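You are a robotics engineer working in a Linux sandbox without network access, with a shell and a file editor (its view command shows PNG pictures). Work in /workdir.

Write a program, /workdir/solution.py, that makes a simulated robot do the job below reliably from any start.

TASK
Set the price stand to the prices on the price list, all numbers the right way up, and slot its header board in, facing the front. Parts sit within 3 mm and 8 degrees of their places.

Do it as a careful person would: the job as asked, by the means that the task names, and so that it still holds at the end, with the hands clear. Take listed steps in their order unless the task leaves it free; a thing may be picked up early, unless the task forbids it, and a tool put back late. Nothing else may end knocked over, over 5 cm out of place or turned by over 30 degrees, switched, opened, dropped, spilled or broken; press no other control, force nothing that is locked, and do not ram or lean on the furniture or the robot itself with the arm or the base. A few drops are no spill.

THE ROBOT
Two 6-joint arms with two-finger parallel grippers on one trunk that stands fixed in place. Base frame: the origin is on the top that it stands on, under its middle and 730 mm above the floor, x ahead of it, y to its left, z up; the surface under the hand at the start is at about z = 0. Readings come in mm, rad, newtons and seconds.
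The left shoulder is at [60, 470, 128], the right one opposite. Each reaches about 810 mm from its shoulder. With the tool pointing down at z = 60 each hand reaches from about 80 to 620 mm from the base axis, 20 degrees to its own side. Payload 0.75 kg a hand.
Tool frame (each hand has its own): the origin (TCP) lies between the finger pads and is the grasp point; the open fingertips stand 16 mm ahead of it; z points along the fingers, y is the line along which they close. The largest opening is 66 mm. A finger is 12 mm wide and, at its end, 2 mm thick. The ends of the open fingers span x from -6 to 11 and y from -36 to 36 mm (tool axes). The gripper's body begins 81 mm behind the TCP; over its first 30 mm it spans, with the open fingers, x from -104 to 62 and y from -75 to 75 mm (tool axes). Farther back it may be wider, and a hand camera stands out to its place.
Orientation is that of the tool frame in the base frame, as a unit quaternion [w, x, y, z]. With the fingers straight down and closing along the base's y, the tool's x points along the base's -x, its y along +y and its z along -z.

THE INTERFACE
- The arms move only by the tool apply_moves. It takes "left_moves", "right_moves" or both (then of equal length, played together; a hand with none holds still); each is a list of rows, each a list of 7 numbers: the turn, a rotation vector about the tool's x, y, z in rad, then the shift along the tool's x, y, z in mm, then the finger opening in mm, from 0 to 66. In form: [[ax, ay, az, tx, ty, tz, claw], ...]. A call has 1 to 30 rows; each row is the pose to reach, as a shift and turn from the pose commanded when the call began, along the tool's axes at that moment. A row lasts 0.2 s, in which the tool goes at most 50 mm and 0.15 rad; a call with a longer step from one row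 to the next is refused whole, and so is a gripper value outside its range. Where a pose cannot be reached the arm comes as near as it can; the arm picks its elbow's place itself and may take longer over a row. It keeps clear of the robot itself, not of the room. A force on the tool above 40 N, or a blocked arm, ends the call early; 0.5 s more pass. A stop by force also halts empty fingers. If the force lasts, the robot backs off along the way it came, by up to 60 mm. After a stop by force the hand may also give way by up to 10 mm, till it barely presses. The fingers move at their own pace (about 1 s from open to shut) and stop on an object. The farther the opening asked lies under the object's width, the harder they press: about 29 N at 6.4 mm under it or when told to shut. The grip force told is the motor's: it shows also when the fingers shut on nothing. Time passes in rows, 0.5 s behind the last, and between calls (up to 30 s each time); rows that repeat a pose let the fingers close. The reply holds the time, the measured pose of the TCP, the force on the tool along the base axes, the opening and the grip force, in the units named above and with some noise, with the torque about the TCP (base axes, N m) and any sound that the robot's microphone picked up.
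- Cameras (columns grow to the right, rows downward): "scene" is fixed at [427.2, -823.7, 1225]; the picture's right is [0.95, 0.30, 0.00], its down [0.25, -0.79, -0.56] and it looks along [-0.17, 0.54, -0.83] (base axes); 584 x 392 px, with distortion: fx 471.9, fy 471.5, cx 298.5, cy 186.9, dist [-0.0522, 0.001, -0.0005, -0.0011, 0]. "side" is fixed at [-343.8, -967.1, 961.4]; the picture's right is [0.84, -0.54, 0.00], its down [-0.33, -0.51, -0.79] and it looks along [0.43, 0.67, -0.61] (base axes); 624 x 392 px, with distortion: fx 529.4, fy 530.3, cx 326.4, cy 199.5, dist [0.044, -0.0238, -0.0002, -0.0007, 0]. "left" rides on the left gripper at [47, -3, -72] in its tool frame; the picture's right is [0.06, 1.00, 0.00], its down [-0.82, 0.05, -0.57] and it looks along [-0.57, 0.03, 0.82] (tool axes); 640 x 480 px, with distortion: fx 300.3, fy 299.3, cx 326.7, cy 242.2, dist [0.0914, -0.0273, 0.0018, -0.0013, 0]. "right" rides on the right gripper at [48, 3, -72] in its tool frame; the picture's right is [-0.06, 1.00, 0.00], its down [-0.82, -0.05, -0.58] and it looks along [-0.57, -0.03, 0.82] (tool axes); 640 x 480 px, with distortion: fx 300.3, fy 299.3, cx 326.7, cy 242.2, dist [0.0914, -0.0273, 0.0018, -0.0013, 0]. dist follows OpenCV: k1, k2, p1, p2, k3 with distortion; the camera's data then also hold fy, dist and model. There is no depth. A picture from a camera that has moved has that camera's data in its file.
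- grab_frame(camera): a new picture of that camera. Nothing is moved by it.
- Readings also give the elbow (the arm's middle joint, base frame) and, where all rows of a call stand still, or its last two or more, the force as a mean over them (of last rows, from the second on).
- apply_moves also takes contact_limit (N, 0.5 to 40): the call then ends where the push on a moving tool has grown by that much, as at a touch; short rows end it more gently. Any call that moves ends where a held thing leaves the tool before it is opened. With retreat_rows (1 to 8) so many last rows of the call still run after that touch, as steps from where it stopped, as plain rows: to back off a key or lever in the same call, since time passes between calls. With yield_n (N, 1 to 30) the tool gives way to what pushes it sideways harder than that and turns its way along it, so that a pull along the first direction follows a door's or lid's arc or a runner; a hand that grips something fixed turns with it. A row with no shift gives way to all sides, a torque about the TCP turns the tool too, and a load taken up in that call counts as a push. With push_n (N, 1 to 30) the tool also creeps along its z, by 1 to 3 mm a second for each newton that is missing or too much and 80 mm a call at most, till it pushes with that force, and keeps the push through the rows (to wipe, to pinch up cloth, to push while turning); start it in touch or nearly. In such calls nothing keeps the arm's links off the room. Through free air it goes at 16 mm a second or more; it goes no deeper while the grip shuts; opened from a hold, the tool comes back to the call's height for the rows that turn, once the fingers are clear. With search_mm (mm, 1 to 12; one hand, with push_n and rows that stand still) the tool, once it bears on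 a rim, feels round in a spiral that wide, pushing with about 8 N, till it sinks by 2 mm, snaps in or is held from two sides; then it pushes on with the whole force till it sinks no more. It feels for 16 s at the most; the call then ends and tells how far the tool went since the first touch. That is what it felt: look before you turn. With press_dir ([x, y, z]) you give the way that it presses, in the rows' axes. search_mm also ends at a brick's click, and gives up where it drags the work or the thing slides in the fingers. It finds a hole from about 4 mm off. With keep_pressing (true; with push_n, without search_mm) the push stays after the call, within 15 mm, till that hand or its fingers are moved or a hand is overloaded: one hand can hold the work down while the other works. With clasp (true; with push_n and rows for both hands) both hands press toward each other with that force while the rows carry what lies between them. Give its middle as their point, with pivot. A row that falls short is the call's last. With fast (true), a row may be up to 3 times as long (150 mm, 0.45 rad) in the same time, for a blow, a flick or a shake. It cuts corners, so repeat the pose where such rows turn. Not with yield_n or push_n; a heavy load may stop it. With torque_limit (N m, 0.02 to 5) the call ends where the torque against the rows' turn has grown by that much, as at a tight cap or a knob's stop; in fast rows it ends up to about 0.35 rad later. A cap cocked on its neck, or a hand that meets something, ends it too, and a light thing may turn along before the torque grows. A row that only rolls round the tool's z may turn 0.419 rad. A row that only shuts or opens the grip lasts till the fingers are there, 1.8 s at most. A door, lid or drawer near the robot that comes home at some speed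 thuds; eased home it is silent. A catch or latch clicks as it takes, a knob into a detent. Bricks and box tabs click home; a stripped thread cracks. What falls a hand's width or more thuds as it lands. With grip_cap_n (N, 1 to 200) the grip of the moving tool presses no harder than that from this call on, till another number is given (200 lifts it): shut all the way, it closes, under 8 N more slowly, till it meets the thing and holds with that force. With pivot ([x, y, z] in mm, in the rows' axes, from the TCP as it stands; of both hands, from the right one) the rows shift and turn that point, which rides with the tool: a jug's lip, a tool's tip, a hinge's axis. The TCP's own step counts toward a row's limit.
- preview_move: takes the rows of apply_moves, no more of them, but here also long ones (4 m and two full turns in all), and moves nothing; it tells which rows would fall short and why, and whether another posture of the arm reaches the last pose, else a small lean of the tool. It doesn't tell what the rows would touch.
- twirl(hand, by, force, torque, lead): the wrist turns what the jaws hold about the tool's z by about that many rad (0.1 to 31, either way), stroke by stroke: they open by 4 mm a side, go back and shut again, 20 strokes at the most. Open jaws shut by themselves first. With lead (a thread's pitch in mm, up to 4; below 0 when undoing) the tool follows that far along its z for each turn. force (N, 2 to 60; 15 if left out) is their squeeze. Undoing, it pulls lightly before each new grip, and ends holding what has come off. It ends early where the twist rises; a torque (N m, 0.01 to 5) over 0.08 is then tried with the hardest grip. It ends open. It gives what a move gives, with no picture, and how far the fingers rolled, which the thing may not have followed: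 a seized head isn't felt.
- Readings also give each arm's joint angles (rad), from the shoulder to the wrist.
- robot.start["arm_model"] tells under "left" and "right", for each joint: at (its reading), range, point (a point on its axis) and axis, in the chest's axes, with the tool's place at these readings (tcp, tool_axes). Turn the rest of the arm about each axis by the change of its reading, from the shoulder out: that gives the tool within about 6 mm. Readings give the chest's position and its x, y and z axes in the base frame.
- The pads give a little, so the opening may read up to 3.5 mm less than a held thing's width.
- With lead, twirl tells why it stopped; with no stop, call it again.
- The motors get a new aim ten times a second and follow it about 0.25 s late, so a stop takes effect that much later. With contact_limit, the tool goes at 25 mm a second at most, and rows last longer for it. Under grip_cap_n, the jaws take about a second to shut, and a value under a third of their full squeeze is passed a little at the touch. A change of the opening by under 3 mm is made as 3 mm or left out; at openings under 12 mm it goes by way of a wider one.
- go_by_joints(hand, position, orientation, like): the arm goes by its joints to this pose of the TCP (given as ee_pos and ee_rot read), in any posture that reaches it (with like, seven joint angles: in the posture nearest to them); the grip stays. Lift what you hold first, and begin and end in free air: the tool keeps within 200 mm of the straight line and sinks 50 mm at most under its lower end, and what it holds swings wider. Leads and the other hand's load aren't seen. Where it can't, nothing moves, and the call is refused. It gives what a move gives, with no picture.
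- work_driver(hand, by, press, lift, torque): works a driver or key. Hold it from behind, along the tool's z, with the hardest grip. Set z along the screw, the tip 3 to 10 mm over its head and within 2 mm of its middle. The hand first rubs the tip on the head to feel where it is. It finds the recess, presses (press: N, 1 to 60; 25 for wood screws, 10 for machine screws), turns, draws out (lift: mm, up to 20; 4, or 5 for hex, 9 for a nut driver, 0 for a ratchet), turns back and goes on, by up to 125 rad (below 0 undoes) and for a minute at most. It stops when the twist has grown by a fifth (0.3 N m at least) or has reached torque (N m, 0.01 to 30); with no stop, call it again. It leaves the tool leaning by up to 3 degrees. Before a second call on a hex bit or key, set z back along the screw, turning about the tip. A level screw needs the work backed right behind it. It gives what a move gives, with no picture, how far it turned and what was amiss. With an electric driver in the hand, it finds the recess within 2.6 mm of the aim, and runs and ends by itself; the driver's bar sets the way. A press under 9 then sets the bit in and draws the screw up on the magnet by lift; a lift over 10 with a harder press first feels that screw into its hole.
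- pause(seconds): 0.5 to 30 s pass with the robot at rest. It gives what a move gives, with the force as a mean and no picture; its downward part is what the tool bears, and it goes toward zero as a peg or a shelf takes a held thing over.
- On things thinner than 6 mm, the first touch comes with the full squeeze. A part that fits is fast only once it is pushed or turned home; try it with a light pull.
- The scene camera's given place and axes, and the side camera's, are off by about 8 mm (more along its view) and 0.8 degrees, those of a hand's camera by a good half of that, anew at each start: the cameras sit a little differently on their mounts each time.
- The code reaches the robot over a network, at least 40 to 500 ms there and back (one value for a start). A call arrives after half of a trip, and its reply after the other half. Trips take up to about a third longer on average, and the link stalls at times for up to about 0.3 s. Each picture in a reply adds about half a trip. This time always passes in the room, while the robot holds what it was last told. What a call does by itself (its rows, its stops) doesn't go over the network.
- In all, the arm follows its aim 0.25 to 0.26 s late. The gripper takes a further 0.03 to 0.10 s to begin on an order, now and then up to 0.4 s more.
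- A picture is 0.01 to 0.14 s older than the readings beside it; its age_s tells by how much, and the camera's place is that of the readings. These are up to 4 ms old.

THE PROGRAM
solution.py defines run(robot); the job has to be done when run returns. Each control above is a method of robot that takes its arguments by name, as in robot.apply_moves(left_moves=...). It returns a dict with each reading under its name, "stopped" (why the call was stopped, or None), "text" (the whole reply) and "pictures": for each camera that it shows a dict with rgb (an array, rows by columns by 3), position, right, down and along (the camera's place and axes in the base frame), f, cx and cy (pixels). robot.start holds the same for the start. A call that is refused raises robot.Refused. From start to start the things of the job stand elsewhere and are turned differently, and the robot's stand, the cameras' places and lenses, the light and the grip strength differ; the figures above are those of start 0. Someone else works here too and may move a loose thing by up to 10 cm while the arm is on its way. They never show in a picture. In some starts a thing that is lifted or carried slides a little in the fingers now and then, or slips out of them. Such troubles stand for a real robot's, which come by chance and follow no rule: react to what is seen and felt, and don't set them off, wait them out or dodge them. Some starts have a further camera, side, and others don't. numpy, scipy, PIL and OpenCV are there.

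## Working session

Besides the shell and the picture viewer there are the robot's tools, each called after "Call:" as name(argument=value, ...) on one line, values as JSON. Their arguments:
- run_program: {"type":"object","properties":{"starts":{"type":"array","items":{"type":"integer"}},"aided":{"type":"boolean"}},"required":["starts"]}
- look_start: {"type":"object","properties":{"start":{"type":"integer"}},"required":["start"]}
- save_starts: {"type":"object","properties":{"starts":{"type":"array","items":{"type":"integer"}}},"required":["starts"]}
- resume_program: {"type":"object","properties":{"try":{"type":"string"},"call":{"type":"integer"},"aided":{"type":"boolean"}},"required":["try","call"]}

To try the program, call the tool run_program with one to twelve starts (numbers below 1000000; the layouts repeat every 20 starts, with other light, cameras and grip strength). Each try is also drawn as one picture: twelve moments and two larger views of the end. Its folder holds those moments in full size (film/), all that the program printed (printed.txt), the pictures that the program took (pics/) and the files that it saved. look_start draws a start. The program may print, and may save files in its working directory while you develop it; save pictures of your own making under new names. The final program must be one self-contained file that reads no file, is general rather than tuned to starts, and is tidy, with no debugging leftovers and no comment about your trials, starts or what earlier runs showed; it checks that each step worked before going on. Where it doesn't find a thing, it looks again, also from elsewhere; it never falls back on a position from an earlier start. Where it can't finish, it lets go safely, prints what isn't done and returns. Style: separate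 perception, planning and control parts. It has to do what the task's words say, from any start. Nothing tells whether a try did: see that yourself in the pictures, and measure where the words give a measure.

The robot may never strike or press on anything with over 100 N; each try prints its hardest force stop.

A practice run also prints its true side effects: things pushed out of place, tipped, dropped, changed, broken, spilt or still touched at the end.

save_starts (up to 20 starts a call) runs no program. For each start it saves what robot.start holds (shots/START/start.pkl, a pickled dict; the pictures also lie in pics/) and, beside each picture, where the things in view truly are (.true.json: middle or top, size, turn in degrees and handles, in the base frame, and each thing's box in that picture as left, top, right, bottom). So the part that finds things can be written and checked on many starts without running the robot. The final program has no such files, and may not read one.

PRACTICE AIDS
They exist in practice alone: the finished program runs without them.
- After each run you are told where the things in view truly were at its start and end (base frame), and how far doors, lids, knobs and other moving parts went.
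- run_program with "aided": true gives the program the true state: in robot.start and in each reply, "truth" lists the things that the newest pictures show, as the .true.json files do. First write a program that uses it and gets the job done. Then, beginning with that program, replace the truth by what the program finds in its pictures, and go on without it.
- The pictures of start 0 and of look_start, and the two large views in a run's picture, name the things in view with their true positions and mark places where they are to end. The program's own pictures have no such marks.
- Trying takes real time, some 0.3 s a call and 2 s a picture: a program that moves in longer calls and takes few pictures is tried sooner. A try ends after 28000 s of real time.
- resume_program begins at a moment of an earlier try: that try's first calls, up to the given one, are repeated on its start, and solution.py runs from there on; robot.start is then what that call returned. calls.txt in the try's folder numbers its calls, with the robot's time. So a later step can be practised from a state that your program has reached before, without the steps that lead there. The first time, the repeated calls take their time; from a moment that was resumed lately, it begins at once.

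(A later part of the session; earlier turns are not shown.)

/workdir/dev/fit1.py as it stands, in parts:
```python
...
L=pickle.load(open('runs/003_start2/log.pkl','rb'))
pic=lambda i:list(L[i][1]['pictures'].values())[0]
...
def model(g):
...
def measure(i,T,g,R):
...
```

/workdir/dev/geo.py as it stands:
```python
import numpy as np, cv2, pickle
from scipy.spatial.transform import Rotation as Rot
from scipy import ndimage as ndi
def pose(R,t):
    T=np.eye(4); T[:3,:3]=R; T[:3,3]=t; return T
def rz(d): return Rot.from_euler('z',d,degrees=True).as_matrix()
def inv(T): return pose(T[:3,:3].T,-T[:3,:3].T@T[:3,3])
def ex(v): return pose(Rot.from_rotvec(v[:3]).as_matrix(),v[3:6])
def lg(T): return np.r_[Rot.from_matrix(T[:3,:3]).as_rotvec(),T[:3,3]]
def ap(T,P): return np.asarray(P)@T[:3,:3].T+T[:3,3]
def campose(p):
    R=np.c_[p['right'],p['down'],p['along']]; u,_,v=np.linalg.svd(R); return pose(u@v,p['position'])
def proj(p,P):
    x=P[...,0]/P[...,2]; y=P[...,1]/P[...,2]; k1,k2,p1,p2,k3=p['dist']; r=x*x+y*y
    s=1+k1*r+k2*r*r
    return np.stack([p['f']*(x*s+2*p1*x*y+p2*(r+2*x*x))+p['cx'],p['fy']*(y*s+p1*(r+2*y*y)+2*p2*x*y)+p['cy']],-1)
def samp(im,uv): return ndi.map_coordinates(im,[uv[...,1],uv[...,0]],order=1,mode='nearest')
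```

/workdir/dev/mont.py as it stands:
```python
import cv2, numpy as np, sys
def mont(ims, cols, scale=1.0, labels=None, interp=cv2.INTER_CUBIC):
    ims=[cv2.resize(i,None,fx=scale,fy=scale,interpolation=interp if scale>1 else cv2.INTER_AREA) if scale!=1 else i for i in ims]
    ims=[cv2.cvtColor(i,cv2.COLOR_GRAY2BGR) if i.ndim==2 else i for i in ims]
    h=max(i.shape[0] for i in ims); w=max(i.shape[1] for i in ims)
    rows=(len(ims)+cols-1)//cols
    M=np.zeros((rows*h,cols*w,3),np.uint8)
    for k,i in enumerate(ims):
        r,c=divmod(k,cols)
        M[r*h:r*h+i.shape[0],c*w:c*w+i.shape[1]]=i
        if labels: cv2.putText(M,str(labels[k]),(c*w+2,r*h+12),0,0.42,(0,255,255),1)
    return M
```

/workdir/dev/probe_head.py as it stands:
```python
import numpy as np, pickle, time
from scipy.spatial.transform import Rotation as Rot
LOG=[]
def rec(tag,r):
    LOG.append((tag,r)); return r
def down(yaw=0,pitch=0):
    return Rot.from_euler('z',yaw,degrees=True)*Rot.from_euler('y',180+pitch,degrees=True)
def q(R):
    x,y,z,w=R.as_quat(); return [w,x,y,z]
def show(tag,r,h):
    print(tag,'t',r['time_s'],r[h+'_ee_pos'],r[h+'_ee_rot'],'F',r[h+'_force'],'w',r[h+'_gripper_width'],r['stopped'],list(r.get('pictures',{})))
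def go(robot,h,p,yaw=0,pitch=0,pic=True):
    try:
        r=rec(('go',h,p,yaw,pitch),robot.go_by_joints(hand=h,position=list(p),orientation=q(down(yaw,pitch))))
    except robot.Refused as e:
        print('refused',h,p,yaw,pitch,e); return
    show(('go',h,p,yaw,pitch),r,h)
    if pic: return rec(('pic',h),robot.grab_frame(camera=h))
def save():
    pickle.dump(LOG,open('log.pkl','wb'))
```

View /workdir/v/a.png

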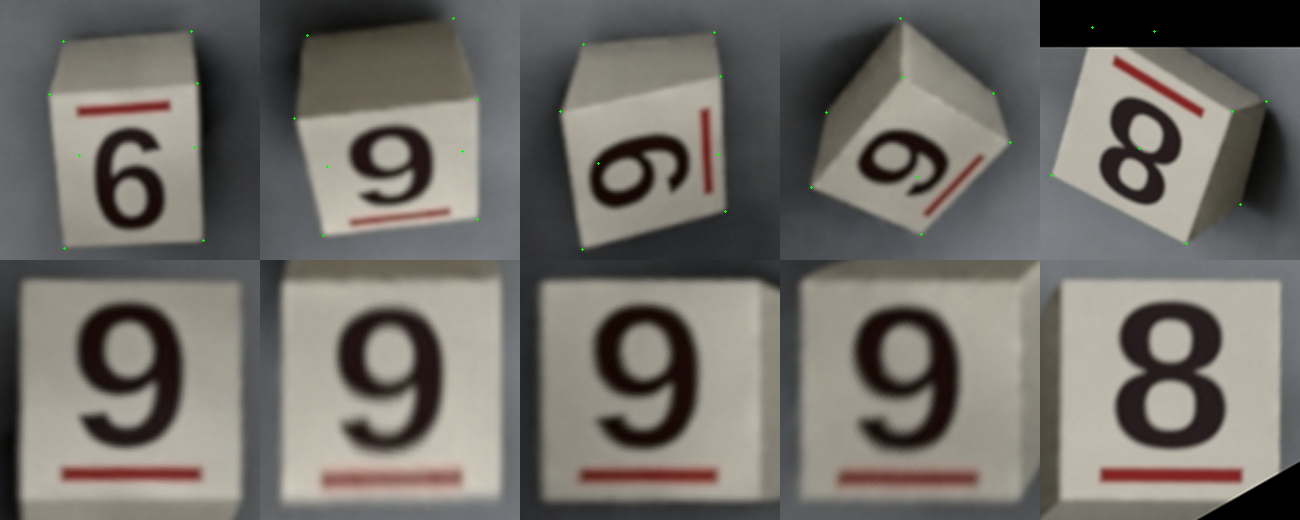

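```bash
cd /workdir; mkdir -p parts; cat > parts/10_geometry.py <<'E'
# ======================================================================
# Geometry
# ======================================================================

UP = np.array([0.0, 0.0, 1.0])
DEG = math.pi / 180


def pose(rotation=None, position=(0, 0, 0)):
    """A 4x4 rigid transform."""
    out = np.eye(4)
    if rotation is not None:
        out[:3, :3] = rotation
    out[:3, 3] = position
    return out


def turn(vector):
    return cv2.Rodrigues(np.array(vector, float))[0]


def turn_vector(rotation):
    skew = np.array([rotation[2, 1] - rotation[1, 2], rotation[0, 2] - rotation[2, 0],
                     rotation[1, 0] - rotation[0, 1]]) / 2
    sine, cosine = norm(skew), (np.trace(rotation) - 1) / 2
    if cosine < -0.99:
        return Rotation.from_matrix(rotation).as_rotvec()
    return skew if sine < 1e-12 else skew * math.atan2(sine, cosine) / sine


def shift(x=0.0, y=0.0, z=0.0):
    return pose(None, (x, y, z))


def flat_pose(x, y, yaw, z=0.0):
    return pose(turn((0, 0, yaw)), (x, y, z))


def yaw_of(frame):
    return math.atan2(frame[1, 0] - frame[0, 1], frame[0, 0] + frame[1, 1])


def tilt_of(frame):
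    return math.acos(np.clip(frame[2, 2], -1, 1))


def inverse(frame):
    return pose(frame[:3, :3].T, -frame[:3, :3].T @ frame[:3, 3])


def twist(vector):
    """The transform of a 6-vector: rotation vector, then shift."""
    return pose(turn(vector[:3]), vector[3:6])


def untwist(frame):
    return np.concatenate([turn_vector(frame[:3, :3]), frame[:3, 3]])


def carry(frame, points):
    return np.asarray(points, float) @ frame[:3, :3].T + frame[:3, 3]


def unit(vectors):
    return vectors / np.maximum(norm(vectors, axis=-1, keepdims=True), 1e-12)


def wrap(angle):
    return (angle + math.pi) % (2 * math.pi) - math.pi


def nearest_rotation(matrix):
    u, _, v = np.linalg.svd(matrix)
    return u @ v


def grid(*axes):
    return np.stack(np.meshgrid(*axes, indexing="ij"), -1).reshape(-1, len(axes)).astype(float)


class Kinematics:
    """One arm. Its six angles are waist, upper arm and elbow pitch, forearm roll,
    wrist pitch and wrist roll, all zero with the arm stretched out along x."""

    USED = [0, 1, 3, 4, 5, 6]
    AXES = np.array([[0, 0, 1], [0, 1, 0], [0, 1, 0], [1, 0, 0], [0, 1, 0], [1, 0, 0]], float)
    FLANGE = np.array([[0, 0, 1], [0, 1, 0], [-1, 0, 0]], float)

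    def __init__(self, model, chest_height):
        point, axis = np.array(model["point"])[self.USED], np.array(model["axis"])[self.USED]
        tool_axes = np.array(model["tool_axes"]).T
        self.shoulder = point[1] + chest_height * UP
        self.upper, self.fore = norm(point[2] - point[1]), norm(point[4] - point[2])
        self.hand = (np.array(model["tcp"]) - point[4]) @ tool_axes
        angles = self.solve(pose(tool_axes, np.array(model["tcp"]) + chest_height * UP))
        self.sign = np.sign((self.chain(angles)[2] * axis).sum(1))
        self.zero = wrap(angles - self.sign * np.array(model["at"])[self.USED])
        self.limits = np.sort(self.sign[:, None] * np.array(model["range"])[self.USED] + self.zero[:, None])

    def chain(self, angles):
        """The tool's pose, and a point on each joint's axis and that axis."""
        rotation, position = np.eye(3), self.shoulder
        points, axes = [], []
        for angle, axis, length in zip(angles, self.AXES, (0, self.upper, self.fore, 0, 0, 0)):
            points.append(position)
            axes.append(rotation @ axis)
            rotation = rotation @ turn(axis * angle)
            position = position + length * rotation[:, 0]
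        rotation = rotation @ self.FLANGE
        return pose(rotation, position + rotation @ self.hand), np.array(points), np.array(axes)

    def tool(self, angles):
        return self.chain(angles)[0]

    def slack(self, tool):
        """How much farther the arm could stretch at this pose."""
        return self.upper + self.fore - norm(carry(tool, -self.hand) - self.shoulder)

    def solve(self, tool):
        """The angles for a pose, elbow up; for a pose out of reach, the stretched arm's."""
        wrist = carry(tool, -self.hand) - self.shoulder
        waist = math.atan2(wrist[1], wrist[0])
        bend = math.acos(np.clip((wrist @ wrist - self.upper ** 2 - self.fore ** 2)
                                 / (2 * self.upper * self.fore), -1, 1))
        lift = (-math.atan2(wrist[2], math.hypot(wrist[0], wrist[1]))
                - math.atan2(self.fore * math.sin(bend), self.upper + self.fore * math.cos(bend)))
        rest = (turn((0, 0, waist)) @ turn((0, lift + bend, 0))).T @ tool[:3, :3] @ self.FLANGE.T
        return np.array([waist, lift, bend, math.atan2(rest[1, 0], -rest[2, 0]),
                         math.acos(np.clip(rest[0, 0], -1, 1)), math.atan2(rest[0, 1], rest[0, 2])])
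E
cat > parts/00_head.py <<'E'
"""Sets a price stand to the prices on the price list and slots its header board in.

Lengths are in mm and angles in rad. Poses are 4x4 matrices in the base frame unless
their name says otherwise.
"""
import base64
import itertools
import math
import zlib
from dataclasses import dataclass, field
from functools import cached_property

import cv2
import numpy as np
from numpy.linalg import norm
from scipy.optimize import linear_sum_assignment
from scipy.spatial.transform import Rotation
E
cat > dev/lib.py <<'E'
import glob,pickle,sys,os,json,time
os.environ['OPENBLAS_NUM_THREADS']='1'
for _f in sorted(glob.glob('/workdir/parts/*.py')): exec(compile(open(_f).read(),_f,'exec'))
from mont import mont
np.set_printoptions(suppress=True,linewidth=200,precision=3)
E
cat > dev/an1.py <<'E'
from lib import *
src=open('dev/fit1.py').read().split("ids=[20,22")[0]
exec(src)
g,TS=pickle.load(open('dev/standfit.pkl','rb')); g[11:14]=[96,121,6]
s=L[0][1]; K={h:Kinematics(s['arm_model'][h],128) for h in('left','right')}
print(K['left'].zero,K['left'].sign,K['left'].hand,K['left'].upper,K['left'].fore,K['left'].limits.T,K['right'].zero,K['right'].hand)
def tool(r,h):
    w,x,y,z=r[h+'_ee_rot']; return pose(Rot.from_quat([x,y,z,w]).as_matrix(),r[h+'_ee_pos'])
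S=pose(rz(-80),[275,-7,0]); T=TS[37]
for i,(t,r) in enumerate(L):
    if t[0] in('go','mv'):
        h=t[1];k=K[h];qr=k.sign*np.array(r[h+'_joint angles'])[k.USED]+k.zero
        if t[0]=='go': C=pose(rz(t[3])@np.diag([-1,1,-1.]),t[2])
        else: C=C@pose(np.eye(3),2*np.array(t[2]))
        q=k.solve(tool(r,h))
        out=f"{i} fk {(k.tool(qr)-tool(r,h))[:3,3].round(1)} cmd-q {(wrap(k.solve(C)-q)*1000).round(0)}"
        if t[0]=='mv':
            j=i+1
            for R in(10,6,3,2):
                ok,uv,n=measure(j,T,g,R);P=model(g)[0][ok]
                T=ex(least_squares(lambda x:((proj(pic(j),ap(ex(x)@T,P))-uv[ok])*n[ok]).sum(1)+x[6],np.zeros(7),loss='cauchy',f_scale=R/5,x_scale='jac').x)@T
            Cr=campose(pic(j))
            if i==38: M=inv(tool(r,h))@Cr; q0=q
            E=S@inv(T)@inv(M); Rd=Cr@inv(M)
            out=f"{t[2]} cmd-q {(wrap(k.solve(C)-q)*1000).round(0)} dq {((k.solve(Rd)-q0)*1000).round(1)} true-read q {((k.solve(E)-k.solve(Rd))*1000).round(0)} p {(E-Rd)[:3,3].round(1)}"
        print(out)
E
python3 dev/an1.py
```

```text
[-0.    -1.375 -0.196  0.001 -0.001 -0.001] [-1.  1.  1. -1.  1. -1.] [  0.109   0.03  199.761] 305.92342179048666 299.99828332842173 [[-3.054 -3.19  -0.161 -3.053 -1.833 -3.055]
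 [ 3.054 -0.153  2.911  3.055  2.199  3.054]] [ 0.    -1.375 -0.196 -0.    -0.     0.001] [  0.096  -0.003 199.755]
1 fk [0.2 0.3 0.3] cmd-q [ -7. -21.   2.  -2.  -6. -12.]
3 fk [-0.1 -0.4  0.5] cmd-q [ -5.  -3. -22.   2.  -2. -11.]
5 fk [0.  0.1 0.5] cmd-q [ -6.  -6. -21.  -0.   1.  -9.]
7 fk [-0.3 -0.2 -0.5] cmd-q [  4. -29.  -0.  -1.   1.  14.]
9 fk [ 0.  -0.3 -0.3] cmd-q [ 4. -7.  3. -4. -7. 12.]
11 fk [ 0.3 -0.   0.2] cmd-q [ 4. -8.  3. -3. -6. -9.]
13 fk [ 0.9 -0.   0.3] cmd-q [ 4. -9.  0. -2. -4. -9.]
15 fk [ 0.5 -0.2  0.2] cmd-q [  4. -10.  -2.  -2.   2.  -7.]
17 fk [-0.  -0.2  0. ] cmd-q [  5. -29. -17.  -1.  -3.  11.]
19 fk [ 0.4 -0.1 -0.4] cmd-q [  7. -11. -16.  -3.  -1.   7.]
21 fk [-0.2  0.2  0.2] cmd-q [ -5. -32.   3.  -6.  -6.   8.]
23 fk [-0.1 -0.  -0.2] cmd-q [  0.  -8. -19.  -4.   2.  -7.]
25 fk [0.4 0.1 0.5] cmd-q [  1. -12. -14.  -1.  -2. -10.]
27 fk [0.5 0.3 0.4] cmd-q [  1. -11. -14.  -2.   1. -11.]
29 fk [ 0.4  0.3 -0.5] cmd-q [ 52. -41.  -9.   1.   4.   6.]
31 fk [-0.1 -0.2  0.1] cmd-q [  1. -14.  -1.  -4.  -0.  17.]
32 fk [ 0.   0.1 -0.2] cmd-q [  1. -11. -13.  -2.  -6.   7.]
34 fk [-0.3  0.1  0.1] cmd-q [ -5. -37.  -2.  -0.  -2.   8.]
36 fk [-0.4  0.2  0. ] cmd-q [  6. -36.   2.  -0.  -2.   9.]Traceback (most recent call last):
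  File "/workdir/dev/an1.py", line 24, in <module>
    E=S@inv(T)@inv(M); Rd=Cr@inv(M)
                   ^
NameError: name 'M' is not defined. Did you mean: 'FM'?
```

```bash
cd /workdir; sed -i 's/if i==38/if i==40/' dev/an1.py; python3 dev/an1.py | tail -36
```

```text
(1, 0, 0) cmd-q [  7. -35.  -3.  -2.  -1.   8.] dq [ 0.  0. -0. -0.  0.  0.] true-read q [-40.  21.   3.  45. -42. -12.] p [ -7.1 -10.9 -11.2]
(1, 0, 0) cmd-q [  7. -33.  -5.  -2.  -1.   8.] dq [ 1.7 -8.3 12.   0.2 -3.8  1.8] true-read q [-40.  21.   4.  45. -43. -12.] p [ -7.1 -10.8 -11.2]
(1, 0, 0) cmd-q [  5. -31.  -7.  -1.   2.   8.] dq [  5.1 -15.4  24.    0.   -9.1   4.5] true-read q [-40.  22.   1.  45. -42. -13.] p [ -6.8 -11.1 -11.2]
(1, 0, 0) cmd-q [  6. -33.  -4.  -1.   1.   9.] dq [  5.7 -19.3  30.6   0.2 -12.1   5.2] true-read q [-41.  21.   3.  45. -43. -13.] p [ -7.1 -10.9 -11. ]
(1, 0, 0) cmd-q [  5. -35.   0.  -1.  -2.   8.] dq [  9.5 -26.4  40.6   0.1 -15.7   8.4] true-read q [-40.  22.   2.  45. -43. -13.] p [ -6.8 -11.1 -11.2]
(1, 0, 0) cmd-q [  5. -34.   1.  -1.  -2.   8.] dq [ 10.4 -33.4  51.5  -0.  -19.6   9.5] true-read q [-41.  22.   2.  45. -43. -13.] p [ -6.7 -11.1 -11.1]
(-1, 0, 0) cmd-q [  3. -28.  -9.  -0.  -0.   6.] dq [ 10.4 -33.3  51.3  -0.  -17.5   9.5] true-read q [-41.  22.   2.  45. -42. -13.] p [ -6.7 -11.1 -11.1]
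(-1, 0, 0) cmd-q [  2. -20. -18.  -1.   3.   5.] dq [ 10.4 -33.3  45.6   0.3 -14.7   9.3] true-read q [-40.  21.   2.  45. -42. -13.] p [ -6.8 -11.  -11.1]
(-1, 0, 0) cmd-q [ -0. -13. -21.  -0.   3.   2.] dq [ 10.5 -32.9  37.9   0.1 -10.5   9.6] true-read q [-41.  21.   3.  45. -43. -13.] p [ -6.9 -11.  -11.1]
(-1, 0, 0) cmd-q [ -2.  -8. -19.   1.   0.   0.] dq [ 10.6 -33.4  28.6   0.1  -5.9   9.9] true-read q [-41.  21.   2.  46. -42. -14.] p [ -6.9 -11.2 -10.9]
(-1, 0, 0) cmd-q [ -4. -10. -13.  -0.  -2.  -1.] dq [ 10.1 -26.3  12.7   0.2  -0.2   9. ] true-read q [-41.  21.   3.  46. -42. -13.] p [ -6.8 -11.1 -11. ]
(-1, 0, 0) cmd-q [ -5.  -7. -19.  -0.   1.   0.] dq [ 10.5 -22.5   8.4  -0.    0.8   6.8] true-read q [-41.  21.   2.  46. -42. -13.] p [ -6.9 -11.3 -10.9]
(0, 1, 0) cmd-q [ -2. -10. -15.  -0.  -0.   4.] dq [  9.7 -15.   -3.5   0.2   5.    5.8] true-read q [-40.  20.   3.  46. -42. -12.] p [ -6.8 -10.9 -10.9]
(0, 1, 0) cmd-q [  2.  -7. -21.  -0.   2.   7.] dq [  9.6 -14.5  -4.    0.2   5.2   5.7] true-read q [-40.  20.   3.  46. -42. -12.] p [ -6.7 -10.8 -10.9]
(0, 1, 0) cmd-q [  6. -10. -17.  -0.   2.   8.] dq [  9.9  -9.8 -10.5   0.2   7.1   8.8] true-read q [-40.  20.   4.  46. -42. -13.] p [ -6.9 -11.  -10.8]
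(0, 1, 0) cmd-q [  6.  -9. -19.  -0.   3.   9.] dq [ 13.1  -6.2 -16.2   0.    9.6  12. ] true-read q [-41.  20.   4.  46. -43. -13.] p [ -7.  -11.  -10.9]
(0, 1, 0) cmd-q [  7.  -5. -23.  -1.   5.  10.] dq [ 16.4  -5.7 -19.2  -0.   11.3  15. ] true-read q [-40.  20.   3.  46. -42. -12.] p [ -6.8 -11.1 -10.7]
(0, 1, 0) cmd-q [  8.  -7. -20.  -0.   1.  11.] dq [ 17.7  -0.5 -27.5   0.4  14.4  17. ] true-read q [-40.  19.   6.  46. -43. -12.] p [ -7.  -10.7 -10.8]
(0, -1, 0) cmd-q [  4. -10. -15.  -0.  -0.   7.] dq [ 17.9  -0.6 -27.1   0.4  15.2  17.2] true-read q [-40.  19.   6.  46. -43. -12.] p [ -7.1 -10.8 -10.7]
(0, -1, 0) cmd-q [  1. -13. -10.  -0.  -3.   4.] dq [ 17.9  -0.7 -27.    0.4  15.   17.2] true-read q [-40.  19.   5.  46. -43. -13.] p [ -7.1 -10.8 -10.7]
(0, -1, 0) cmd-q [ -3. -16.  -5.  -1.  -3.   0.] dq [ 17.9  -0.9 -26.8   0.3  13.8  16. ] true-read q [-40.  19.   5.  46. -43. -12.] p [ -7.1 -10.9 -10.8]
(0, -1, 0) cmd-q [ -5. -20.  -1.  -1.  -2.   1.] dq [ 16.9  -2.1 -22.5   0.   10.2  12.9] true-read q [-41.  20.   3.  46. -42. -13.] p [ -7.  -11.2 -10.8]
(0, -1, 0) cmd-q [ -4. -23.   4.  -1.  -4.   1.] dq [ 13.4  -2.8 -21.    0.3   9.2   9.3] true-read q [-41.  21.   2.  46. -42. -13.] p [ -6.9 -11.3 -10.7]
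(0, -1, 0) cmd-q [ -7. -27.   4.   1.  -4.  -1.] dq [ 11.   -2.1 -16.2   0.1   6.8   7.1] true-read q [-40.  20.   3.  46. -43. -13.] p [ -6.9 -11.  -11. ]
(0, 0, 1) cmd-q [ -6. -26.  -0.  -1.  -3.  -0.] dq [11.6 -2.9 -5.  -0.1 -1.9  7.7] true-read q [-41.  21.   2.  46. -42. -13.] p [ -7.  -11.3 -11.1]
(0, 0, 1) cmd-q [ -6. -23.   0.  -0.  -2.  -1.] dq [11.4 -3.  -3.8  0.2 -5.4  6.7] true-read q [-41.  22.   1.  46. -42. -13.] p [ -7.  -11.4 -11. ]
(0, 0, 1) cmd-q [ -6. -22.  -2.   1.  -3.  -1.] dq [ 11.   -2.3   3.5   0.3 -12.4   6.4] true-read q [-40.  21.   2.  45. -42. -12.] p [ -6.9 -11.1 -11. ]
(0, 0, 1) cmd-q [ -6. -20.  -3.  -0.  -2.  -1.] dq [ 10.7  -3.4   9.4  -0.1 -19.5   6.3] true-read q [-40.  22.   0.  46. -42. -12.] p [ -6.6 -11.3 -11. ]
(0, 0, 1) cmd-q [ -5. -18.  -1.  -1.  -3.   1.] dq [ 11.   -2.9   8.4   0.2 -22.    6.7] true-read q [-40.  22.   1.  45. -42. -13.] p [ -6.8 -11.3 -11. ]
(0, 0, 1) cmd-q [ -7. -16.   2.   2.  -4.  -2.] dq [ 11.   -2.5  10.3  -0.2 -27.5   7. ] true-read q [-40.  22.   2.  46. -42. -13.] p [ -6.8 -11.2 -11.1]
(0, 0, -1) cmd-q [ -6. -17.  -4.  -0.   2.  -1.] dq [ 11.1  -2.5  10.2  -0.1 -25.9   7.1] true-read q [-40.  21.   2.  46. -43. -13.] p [ -6.9 -11.2 -11.1]
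(0, 0, -1) cmd-q [ -6. -21.  -5.  -0.   0.  -0.] dq [ 11.1  -2.6  10.4  -0.  -21.7   6.7] true-read q [-40.  22.   2.  46. -42. -13.] p [ -6.9 -11.1 -11.1]
(0, 0, -1) cmd-q [ -6. -22. -10.  -0.   0.  -1.] dq [ 11.2  -2.7  11.2   0.1 -16.3   6.9] true-read q [-40.  22.   1.  45. -41. -13.] p [ -6.9 -11.2 -11. ]
(0, 0, -1) cmd-q [ -7. -23. -14.   1.   4.  -1.] dq [ 11.1  -2.3  10.5   0.  -12.1   6.9] true-read q [-40.  22.   1.  45. -42. -13.] p [ -6.9 -11.2 -11. ]
(0, 0, -1) cmd-q [ -6. -25. -19.  -1.   3.   0.] dq [11.3 -2.5 10.6 -0.  -5.6  7.1] true-read q [-40.  22.   2.  45. -42. -13.] p [ -6.9 -11.1 -11.2]
(0, 0, -1) cmd-q [ -7. -27. -20.  -0.   2.  -1.] dq [11.3 -2.2  7.8  0.  -0.   6.5] true-read q [-40.  22.   2.  45. -42. -12.] p [ -6.9 -11.1 -11.1]
```

```bash
cd /workdir; cat >> dev/probe_head.py <<'E'
def mv(robot,h,rows,pic=False,**k):
    r=rec(('mv',h,rows,k),robot.apply_moves(**{h+'_moves':rows},**k)); show(('mv',rows[-1],k),r,h)
    if r['stopped'] or k: print('   ',[l for l in r['text'].split('\n') if not l.startswith(('left_','right_','chest','time'))], [x for x in r if not x.startswith(('left_','right_','chest','time'))])
    if pic: snap(robot,h)
    return r
def snap(robot,h):
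    print('pic',len(LOG),h); return rec(('pic',h),robot.grab_frame(camera=h))
def go2(robot,h,p,yaw=0,pitch=0,pic=True):
    go(robot,h,p,yaw,pitch,False); rec(('pause',h),robot.pause(seconds=0.8))
    if pic: snap(robot,h)
E
cat dev/probe_head.py > solution.py; cat >> solution.py <<'E'
def run(robot):
    rec(('start',),robot.start)
    go2(robot,'left',(330,450,150),0)
    for w in (54,42,30,18,0,66): mv(robot,'left',[[0,0,0,0,0,0,w]]*2,True)
    go2(robot,'right',(345,-165,70),0,pic=False)
    go2(robot,'right',(345,-165,55),0)
    mv(robot,'right',[[0,0,0,0,0,15,36],[0,0,0,0,0,28,36]],True)
    mv(robot,'right',[[0,0,0,0,0,0,0]]*2,True)
    mv(robot,'right',[[0,0,0,0,0,-30,0],[0,0,0,0,0,-60,0],[0,0,0,0,0,-100,0]],True)
    go2(robot,'right',(300,-60,180),0)
    go2(robot,'left',(300,170,190),-90,-80)
    for y in (90,180,90,0): go2(robot,'right',(300,-60,180),y,pic=False); snap(robot,'left')
    go2(robot,'left',(300,-10,190),-90,-80)
    go2(robot,'right',(300,-60,180),45,pic=False); snap(robot,'left')
    go2(robot,'left',(300,70,190),-90,-80,pic=False)
    go2(robot,'right',(345,-165,70),0,pic=False)
    go2(robot,'right',(345,-165,55),0)
    mv(robot,'right',[[0,0,0,0,0,4*k,0] for k in range(1,14)],True,contact_limit=8)
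    mv(robot,'right',[[0,0,0,0,0,0,0]]*2)
    for k in range(5): mv(robot,'right',[[0,0,0,0,0,2,0]]*3)
    snap(robot,'right')
    mv(robot,'right',[[0,0,0,0,0,-10,0]]*3)
    mv(robot,'right',[[0,0,0,0,0,0,30]]*2,True)
    mv(robot,'right',[[0,0,0,0,0,-40,30],[0,0,0,0,0,-80,30],[0,0,0,0,0,-120,30]])
    go2(robot,'right',(530,-225,125),32)
    mv(robot,'right',[[0,0,0,0,0,30,40],[0,0,0,0,0,62,40]],True)
    mv(robot,'right',[[0,0,0,0,0,0,0]]*2,True)
    mv(robot,'right',[[0,0,0,0,0,-10*k,0] for k in range(1,10)],True)
    go2(robot,'right',(330,-100,220),0)
    for y in (90,45,0,-45,-90): go2(robot,'right',(330,-100,220),y,pic=False); snap(robot,'left')
    snap(robot,'right')
    save()
E
```

```text
(no output)
```

Call:
run_program(starts=[2], aided=true)

```text
start 2: the program ran to its end; ended at 105 s after 98 calls; force stops 0; side effects: none; picture: runs/004_start2/film.png
truly, at the start (base frame, mm): price stand middle [275.0, -7.0, 28.0], turned -80.0 degrees; number two block middle [126.0, -278.0, 16.0], turned -97.0 degrees; number seven block middle [357.0, -275.0, 16.0], turned -11.0 degrees; number zero block middle [401.0, -326.0, 16.0], turned -96.0 degrees; number three block middle [403.0, 242.0, 16.0], turned -46.0 degrees; number two block middle [269.0, 158.0, 16.0], turned -175.0 degrees; number zero block middle [230.0, -175.0, 16.0], turned -9.0 degrees; number eight block middle [337.0, 174.0, 16.0], turned -86.0 degrees; number six block middle [178.0, 163.0, 16.0], turned 26.0 degrees; number zero block middle [175.0, 271.0, 16.0], turned -9.0 degrees; number one block middle [146.0, -208.0, 16.0], turned -38.0 degrees; number zero block middle [400.0, 150.0, 16.0], turned 172.0 degrees; number eight block middle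 [298.0, -209.0, 16.0], turned -123.0 degrees; number zero block middle [242.0, -248.0, 16.0], turned -99.0 degrees; header board middle [528.0, -222.0, 39.0], turned -58.0 degrees; number nine block middle [345.0, -165.0, 16.0], turned -89.0 degrees
truly, at the end (base frame, mm): price stand middle [275.0, -7.0, 28.0], turned -80.0 degrees; number two block middle [126.0, -278.0, 16.0], turned -97.0 degrees; number seven block middle [357.0, -275.0, 16.0], turned -11.0 degrees; number zero block middle [401.0, -326.0, 16.0], turned -96.0 degrees; number three block middle [403.0, 242.0, 16.0], turned -46.0 degrees; number two block middle [269.0, 158.0, 16.0], turned -175.0 degrees; number zero block middle [230.0, -175.0, 16.0], turned -9.0 degrees; number eight block middle [337.0, 174.0, 16.0], turned -86.0 degrees; number six block middle [178.0, 163.0, 16.0], turned 26.0 degrees; number zero block middle [175.0, 271.0, 16.0], turned -9.0 degrees; number one block middle [146.0, -208.0, 16.0], turned -38.0 degrees; number zero block middle [400.0, 150.0, 16.0], turned 172.0 degrees; number eight block middle [298.0, -209.0, 16.0], turned -123.0 degrees; number zero block middle [242.0, -248.0, 16.0], turned -99.0 degrees; header board middle [529.0, -225.0, 39.0], turned -58.0 degrees; number nine block middle [343.0, -162.0, 16.0], turned -90.0 degrees
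 0, 0, 2, 0], {}) t 66.3 [343.7, -162.8, 26.9] [-0.002, -0.005, 1.0, 0.001] F [2.9, 3.0, 2.3] w 20.8 None []
('mv', [0, 0, 0, 0, 0, 2, 0], {}) t 67.6 [344.3, -162.0, 26.5] [-0.001, -0.005, 1.0, 0.003] F [2.5, 3.4, 4.2] w 20.8 None []
('mv', [0, 0, 0, 0, 0, 2, 0], {}) t 68.9 [345.1, -161.4, 26.4] [0.002, -0.005, 1.0, 0.005] F [-3.1, -3.0, 5.7] w 20.8 None []
('mv', [0, 0, 0, 0, 0, 2, 0], {}) t 70.2 [345.1, -161.4, 26.4] [0.002, -0.005, 1.0, 0.005] F [-1.1, -0.4, 8.1] w 20.8 None []
('mv', [0, 0, 0, 0, 0, 2, 0], {}) t 71.4 [345.1, -161.3, 26.4] [0.002, -0.005, 1.0, 0.005] F [0.0, -1.4, 10.0] w 20.8 None []
pic 66 right
('mv', [0, 0, 0, 0, 0, -10, 0], {}) t 72.9 [343.0, -163.4, 26.8] [-0.004, -0.005, 1.0, 0.0] F [-0.2, -0.8, 1.5] w 20.8 None []
('mv', [0, 0, 0, 0, 0, 0, 30], {}) t 74.2 [342.6, -163.7, 26.8] [-0.004, -0.005, 1.0, -0.001] F [0.6, 1.2, -0.5] w 29.9 None []
pic 69 right
('mv', [0, 0, 0, 0, 0, -120, 30], {}) t 75.8 [341.6, -165.0, 135.2] [-0.013, -0.005, 1.0, -0.01] F [0.9, -2.2, -3.9] w 29.9 None []
('go', 'right', (530, -225, 125), 32, 0) t 77.3 [525.7, -226.9, 113.8] [-0.013, -0.272, 0.962, -0.004] F [-14.8, -6.5, -3.5] w 29.9 None []
pic 73 right
('mv', [0, 0, 0, 0, 0, 62, 40], {}) t 80.5 [536.5, -222.1, 86.8] [0.028, -0.275, 0.961, 0.007] F [9.6, 4.8, 24.6] w 39.5 None []
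pic 75 right
('mv', [0, 0, 0, 0, 0, 0, 0], {}) t 82.4 [527.5, -207.1, 85.6] [0.028, -0.289, 0.957, 0.01] F [6.7, 8.1, 24.7] w 0.0 None []
pic 77 right
('mv', [0, 0, 0, 0, 0, -90, 0], {}) t 85.1 [525.9, -225.1, 138.7] [-0.013, -0.277, 0.961, -0.004] F [-13.7, -7.5, -4.1] w 0.0 None []
pic 79 right
('go', 'right', (330, -100, 220), 0, 0) t 86.9 [333.1, -97.9, 205.5] [-0.01, -0.004, 1.0, -0.012] F [10.3, 12.0, 3.2] w 0.0 None []
pic 82 right
('go', 'right', (330, -100, 220), 90, 0) t 90.6 [331.8, -100.8, 205.2] [-0.018, -0.701, 0.713, -0.003] F [2.0, 2.8, -1.7] w 0.0 None []
pic 85 left
('go', 'right', (330, -100, 220), 45, 0) t 93.7 [331.3, -100.4, 205.1] [-0.017, -0.386, 0.922, -0.008] F [2.4, 2.5, -1.8] w 0.0 None []
pic 88 left
('go', 'right', (330, -100, 220), 0, 0) t 96.9 [331.5, -100.7, 205.1] [-0.012, -0.002, 1.0, -0.015] F [2.4, 3.4, -1.2] w 0.0 None []
pic 91 left
('go', 'right', (330, -100, 220), -45, 0) t 100.0 [331.4, -101.2, 205.0] [-0.004, 0.38, 0.925, -0.019] F [2.3, 2.1, -2.1] w 0.0 None []
pic 94 left
('go', 'right', (330, -100, 220), -90, 0) t 103.1 [331.9, -100.1, 205.1] [0.002, 0.705, 0.709, -0.017] F [3.3, 1.9, -0.5] w 0.0 None []
pic 97 left
pic 98 right
```

```bash
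cd /workdir; grep -A4 contact_limit runs/004_start2/printed.txt | cut -c1-420; cat > dev/showlog.py <<'E'
import sys,pickle
from mont import *
L=pickle.load(open(sys.argv[1]+'/log.pkl','rb'))
ids=[int(a) for a in sys.argv[4:]]
print([(i,t[1]) for i,(t,r) in enumerate(L) if t[0]=='pic'] if not ids else '')
if ids: cv2.imwrite('v/a.png',mont([list(L[i][1]['pictures'].values())[0]['rgb'][...,::-1] for i in ids],int(sys.argv[2]),float(sys.argv[3]),ids))
E
python3 dev/showlog.py runs/004_start2 3 1
```

```text
('mv', [0, 0, 0, 0, 0, 52, 0], {'contact_limit': 8}) t 63.8 [342.9, -164.2, 26.7] [-0.004, -0.005, 1.0, -0.002] F [3.5, 3.5, 2.5] w 20.8 stopped in row 9 (right hand): the force on the tool changed by as much as was asked; the commanded pose now lies on the row's line, as far along as the tool got []
    ["right joints allow a turn about the tool's z of: [2.269, -3.84]", "stopped in row 9 (right hand): the force on the tool changed by as much as was asked; the commanded pose now lies on the row's line, as far along as the tool got"] ['stopped', 'text', "right joints allow a turn about the tool's z of", 'stopped in row 9 (right hand)', 'truth', 'pictures']
pic 59 right
('mv', [0, 0, 0, 0, 0, 0, 0], {}) t 65.0 [342.9, -164.1, 26.7] [-0.004, -0.005, 1.0, -0.002] F [3.0, 3.4, 1.5] w 20.8 None []
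('mv', [0, 0, 0, 0, 0, 2, 0], {}) t 66.3 [343.7, -162.8, 26.9] [-0.002, -0.005, 1.0, 0.001] F [2.9, 3.0, 2.3] w 20.8 None []
[(3, 'left'), (5, 'left'), (7, 'left'), (9, 'left'), (11, 'left'), (13, 'left'), (15, 'left'), (20, 'right'), (22, 'right'), (24, 'right'), (26, 'right'), (29, 'right'), (32, 'left'), (35, 'left'), (38, 'left'), (41, 'left'), (44, 'left'), (47, 'left'), (50, 'left'), (57, 'right'), (59, 'right'), (66, 'right'), (69, 'right'), (73, 'right'), (75, 'right'), (77, 'right'), (79, 'right'), (82, 'right'), (85, 'left'), (88, 'left'), (91, 'left'), (94, 'left'), (97, 'left'), (98, 'right')]
```

```bash
cd /workdir; python3 dev/showlog.py runs/004_start2 3 1 9 24 29 35 41 47 50 73 75
```

```text
(no output)
```

View /workdir/v/a.png

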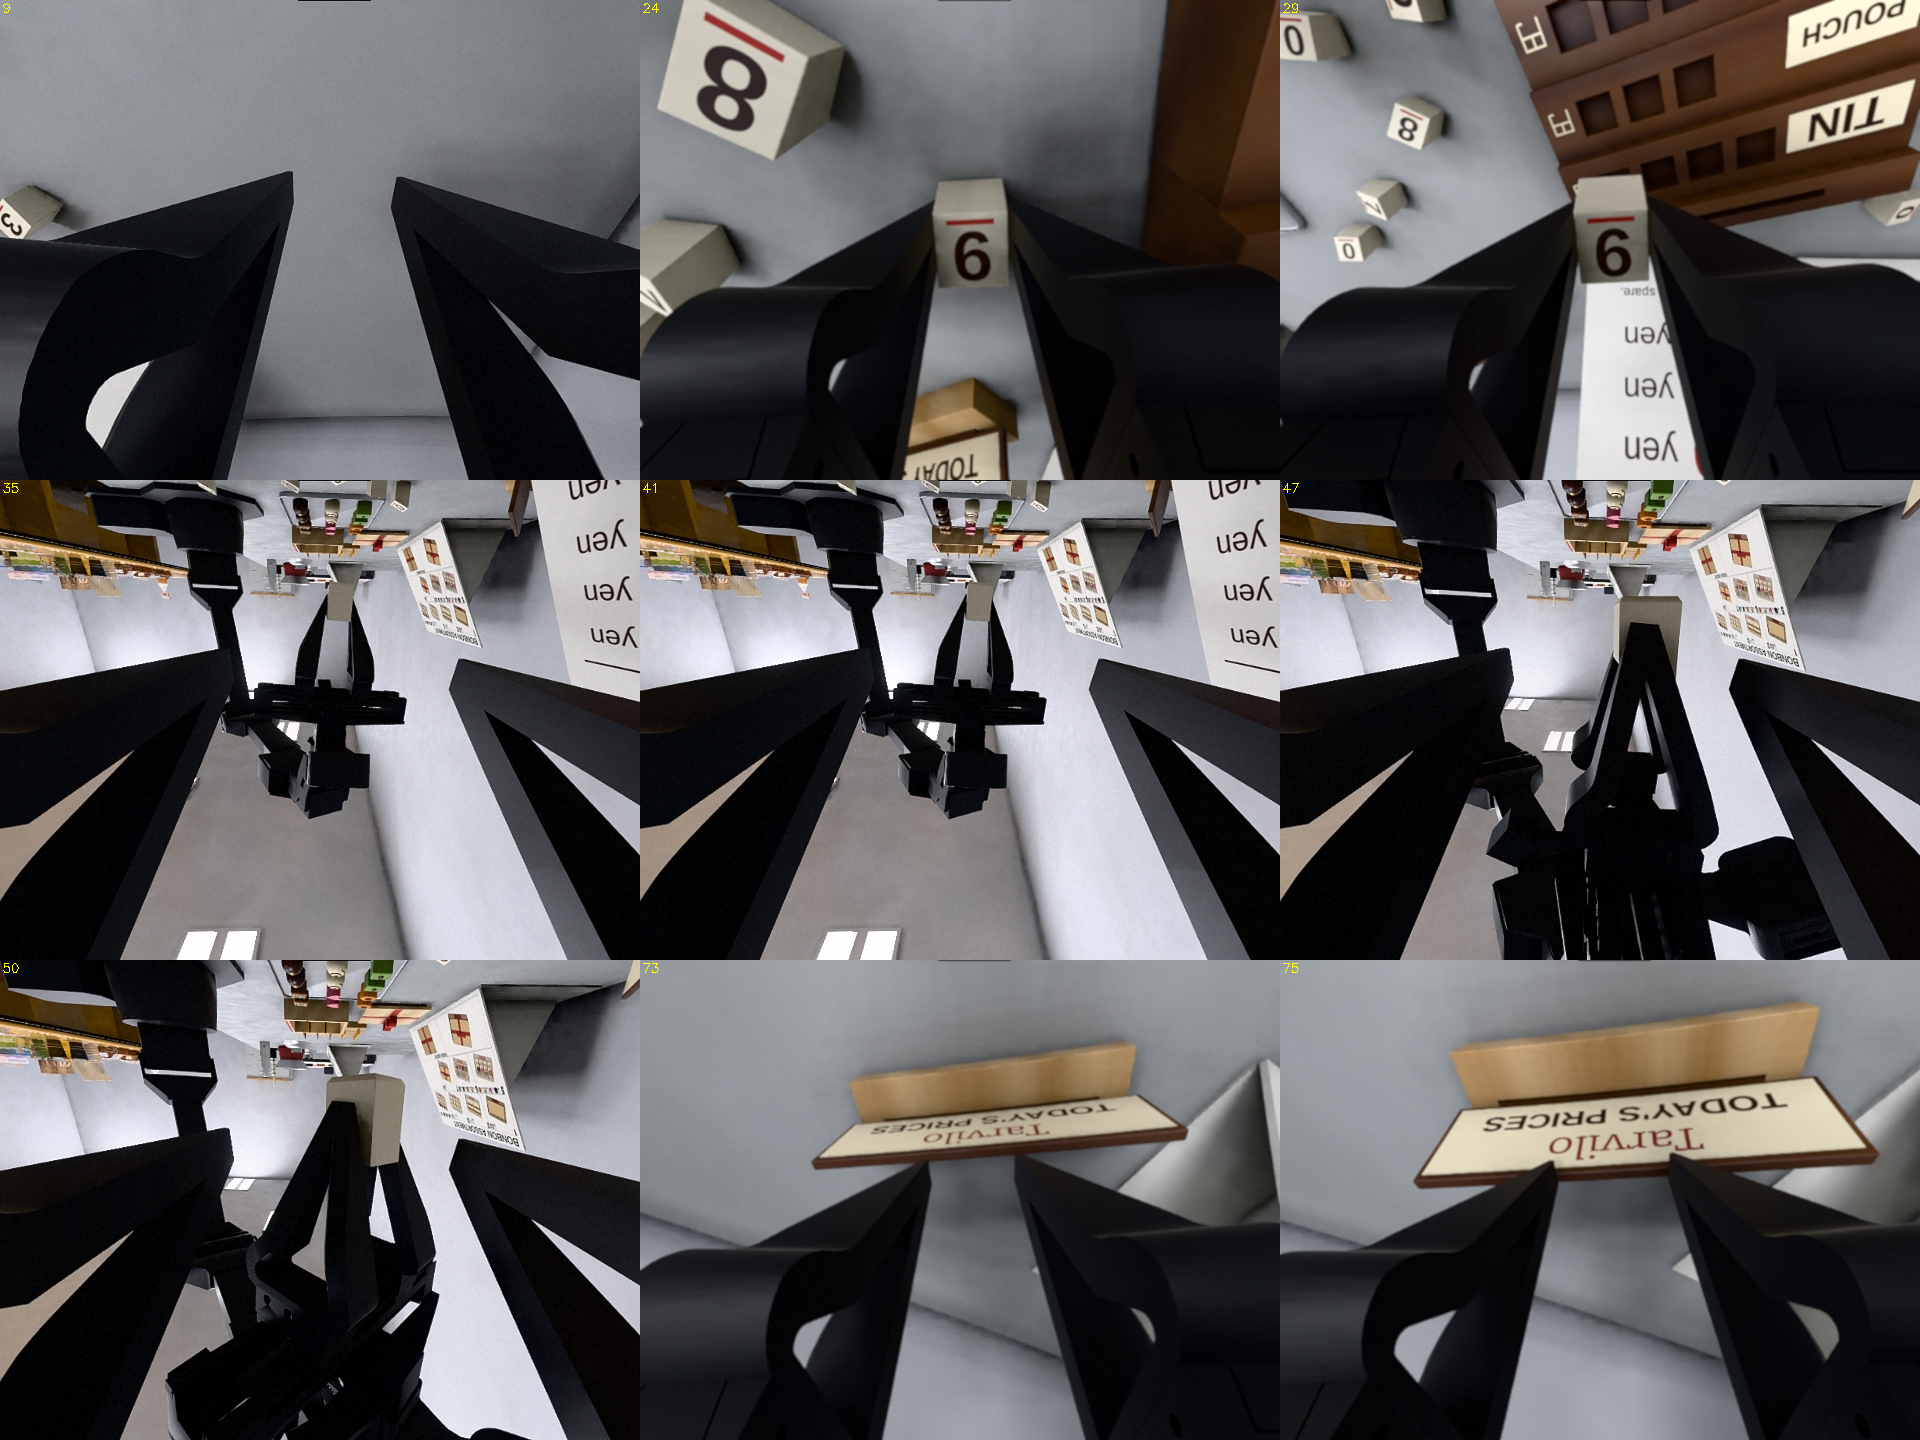

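```bash
cd /workdir; cat > dev/fing.py <<'E'
from lib import *
from geo import *
from scipy.optimize import least_squares
L=pickle.load(open('runs/004_start2/log.pkl','rb'))
pic=lambda i:list(L[i][1]['pictures'].values())[0]
gam=lambda im:(255*(im/255.)**.5).astype(np.uint8)
a=cv2.resize(gam(pic(47)['rgb'][100:220,300:430,::-1]),None,fx=5,fy=5,interpolation=cv2.INTER_CUBIC)
b=cv2.resize(gam(pic(35)['rgb'][90:210,275:405,::-1]),None,fx=5,fy=5,interpolation=cv2.INTER_CUBIC)
c=cv2.resize(gam(pic(11)['rgb'][150:270,280:410,::-1]),None,fx=5,fy=5,interpolation=cv2.INTER_CUBIC)
cv2.imwrite('v/a.png',np.hstack([a,b,c]))
# finger outline lines in each opening
def line(pts):
    v=cv2.fitLine(np.float32(pts),cv2.DIST_HUBER,0,1e-3,1e-3).ravel(); return np.cross([v[2],v[3],1],[v[2]+v[0],v[3]+v[1],1])
def und(p,uv): return cv2.undistortPoints(np.float64(uv).reshape(-1,1,2),np.array([[p['f'],0,p['cx']],[0,p['fy'],p['cy']],[0,0,1]]),p['dist']).reshape(-1,2)
for i in (3,5,7,9,11):
    p=pic(i); w=L[i-1][1]['left_gripper_width']
    m=(cv2.resize(cv2.GaussianBlur(p['rgb'][...,1],(0,0),.7),None,fx=4,fy=4)<75).astype(np.uint8); m[:600]=0
    cs=sorted(cv2.findContours(m,cv2.RETR_EXTERNAL,cv2.CHAIN_APPROX_NONE)[0],key=cv2.contourArea)[-2:]
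    print(i,w,[((cv2.approxPolyDP(c,6,True)[:,0]+.5)/4-.5).round(1)[[0,1,2,-2,-1]].tolist() for c in sorted(cs,key=lambda c:c[:,0,0].mean())])
r=L[2][1];w,x,y,z=r['left_ee_rot'];print(inv(pose(Rot.from_quat([x,y,z,w]).as_matrix(),r['left_ee_pos']))@campose(pic(3)))
E
python3 dev/fing.py
```

```text
3 66.0 [[[0.1, 369.1], [-0.4, 381.1], [2.1, 375.6], [-0.4, 381.1], [2.1, 375.6]], [[639.4, 149.6], [631.4, 156.4], [632.1, 159.4], [636.9, 218.1], [639.4, 217.1]]]
5 54.1 [[[248.9, 169.4], [238.9, 169.9], [71.1, 206.1], [213.6, 315.1], [253.1, 201.1]], [[438.1, 177.9], [429.4, 209.4], [501.6, 397.4], [617.4, 216.9], [610.6, 219.9]]]
7 42.1 [[[270.4, 170.4], [261.1, 170.9], [77.1, 215.4], [229.9, 356.1], [272.9, 203.4]], [[639.4, 175.6], [634.9, 177.6], [638.6, 177.9], [628.6, 225.4], [639.4, 213.9]]]
9 29.9 [[[291.4, 171.4], [283.6, 171.9], [48.1, 240.9], [251.9, 384.4], [292.9, 203.1]], [[639.4, 171.9], [636.4, 172.9], [637.9, 177.1], [629.6, 223.1], [639.4, 214.1]]]
11 17.9 [[[312.9, 172.9], [308.1, 172.1], [106.6, 241.9], [275.9, 410.1], [312.1, 207.4]], [[375.6, 176.1], [370.9, 206.6], [418.4, 410.6], [584.9, 242.6], [381.4, 175.9]]]
[[  0.059  -0.816  -0.575  47.544]
 [  0.998   0.049   0.034  -3.55 ]
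 [  0.     -0.576   0.818 -72.486]
 [  0.      0.      0.      1.   ]]
```

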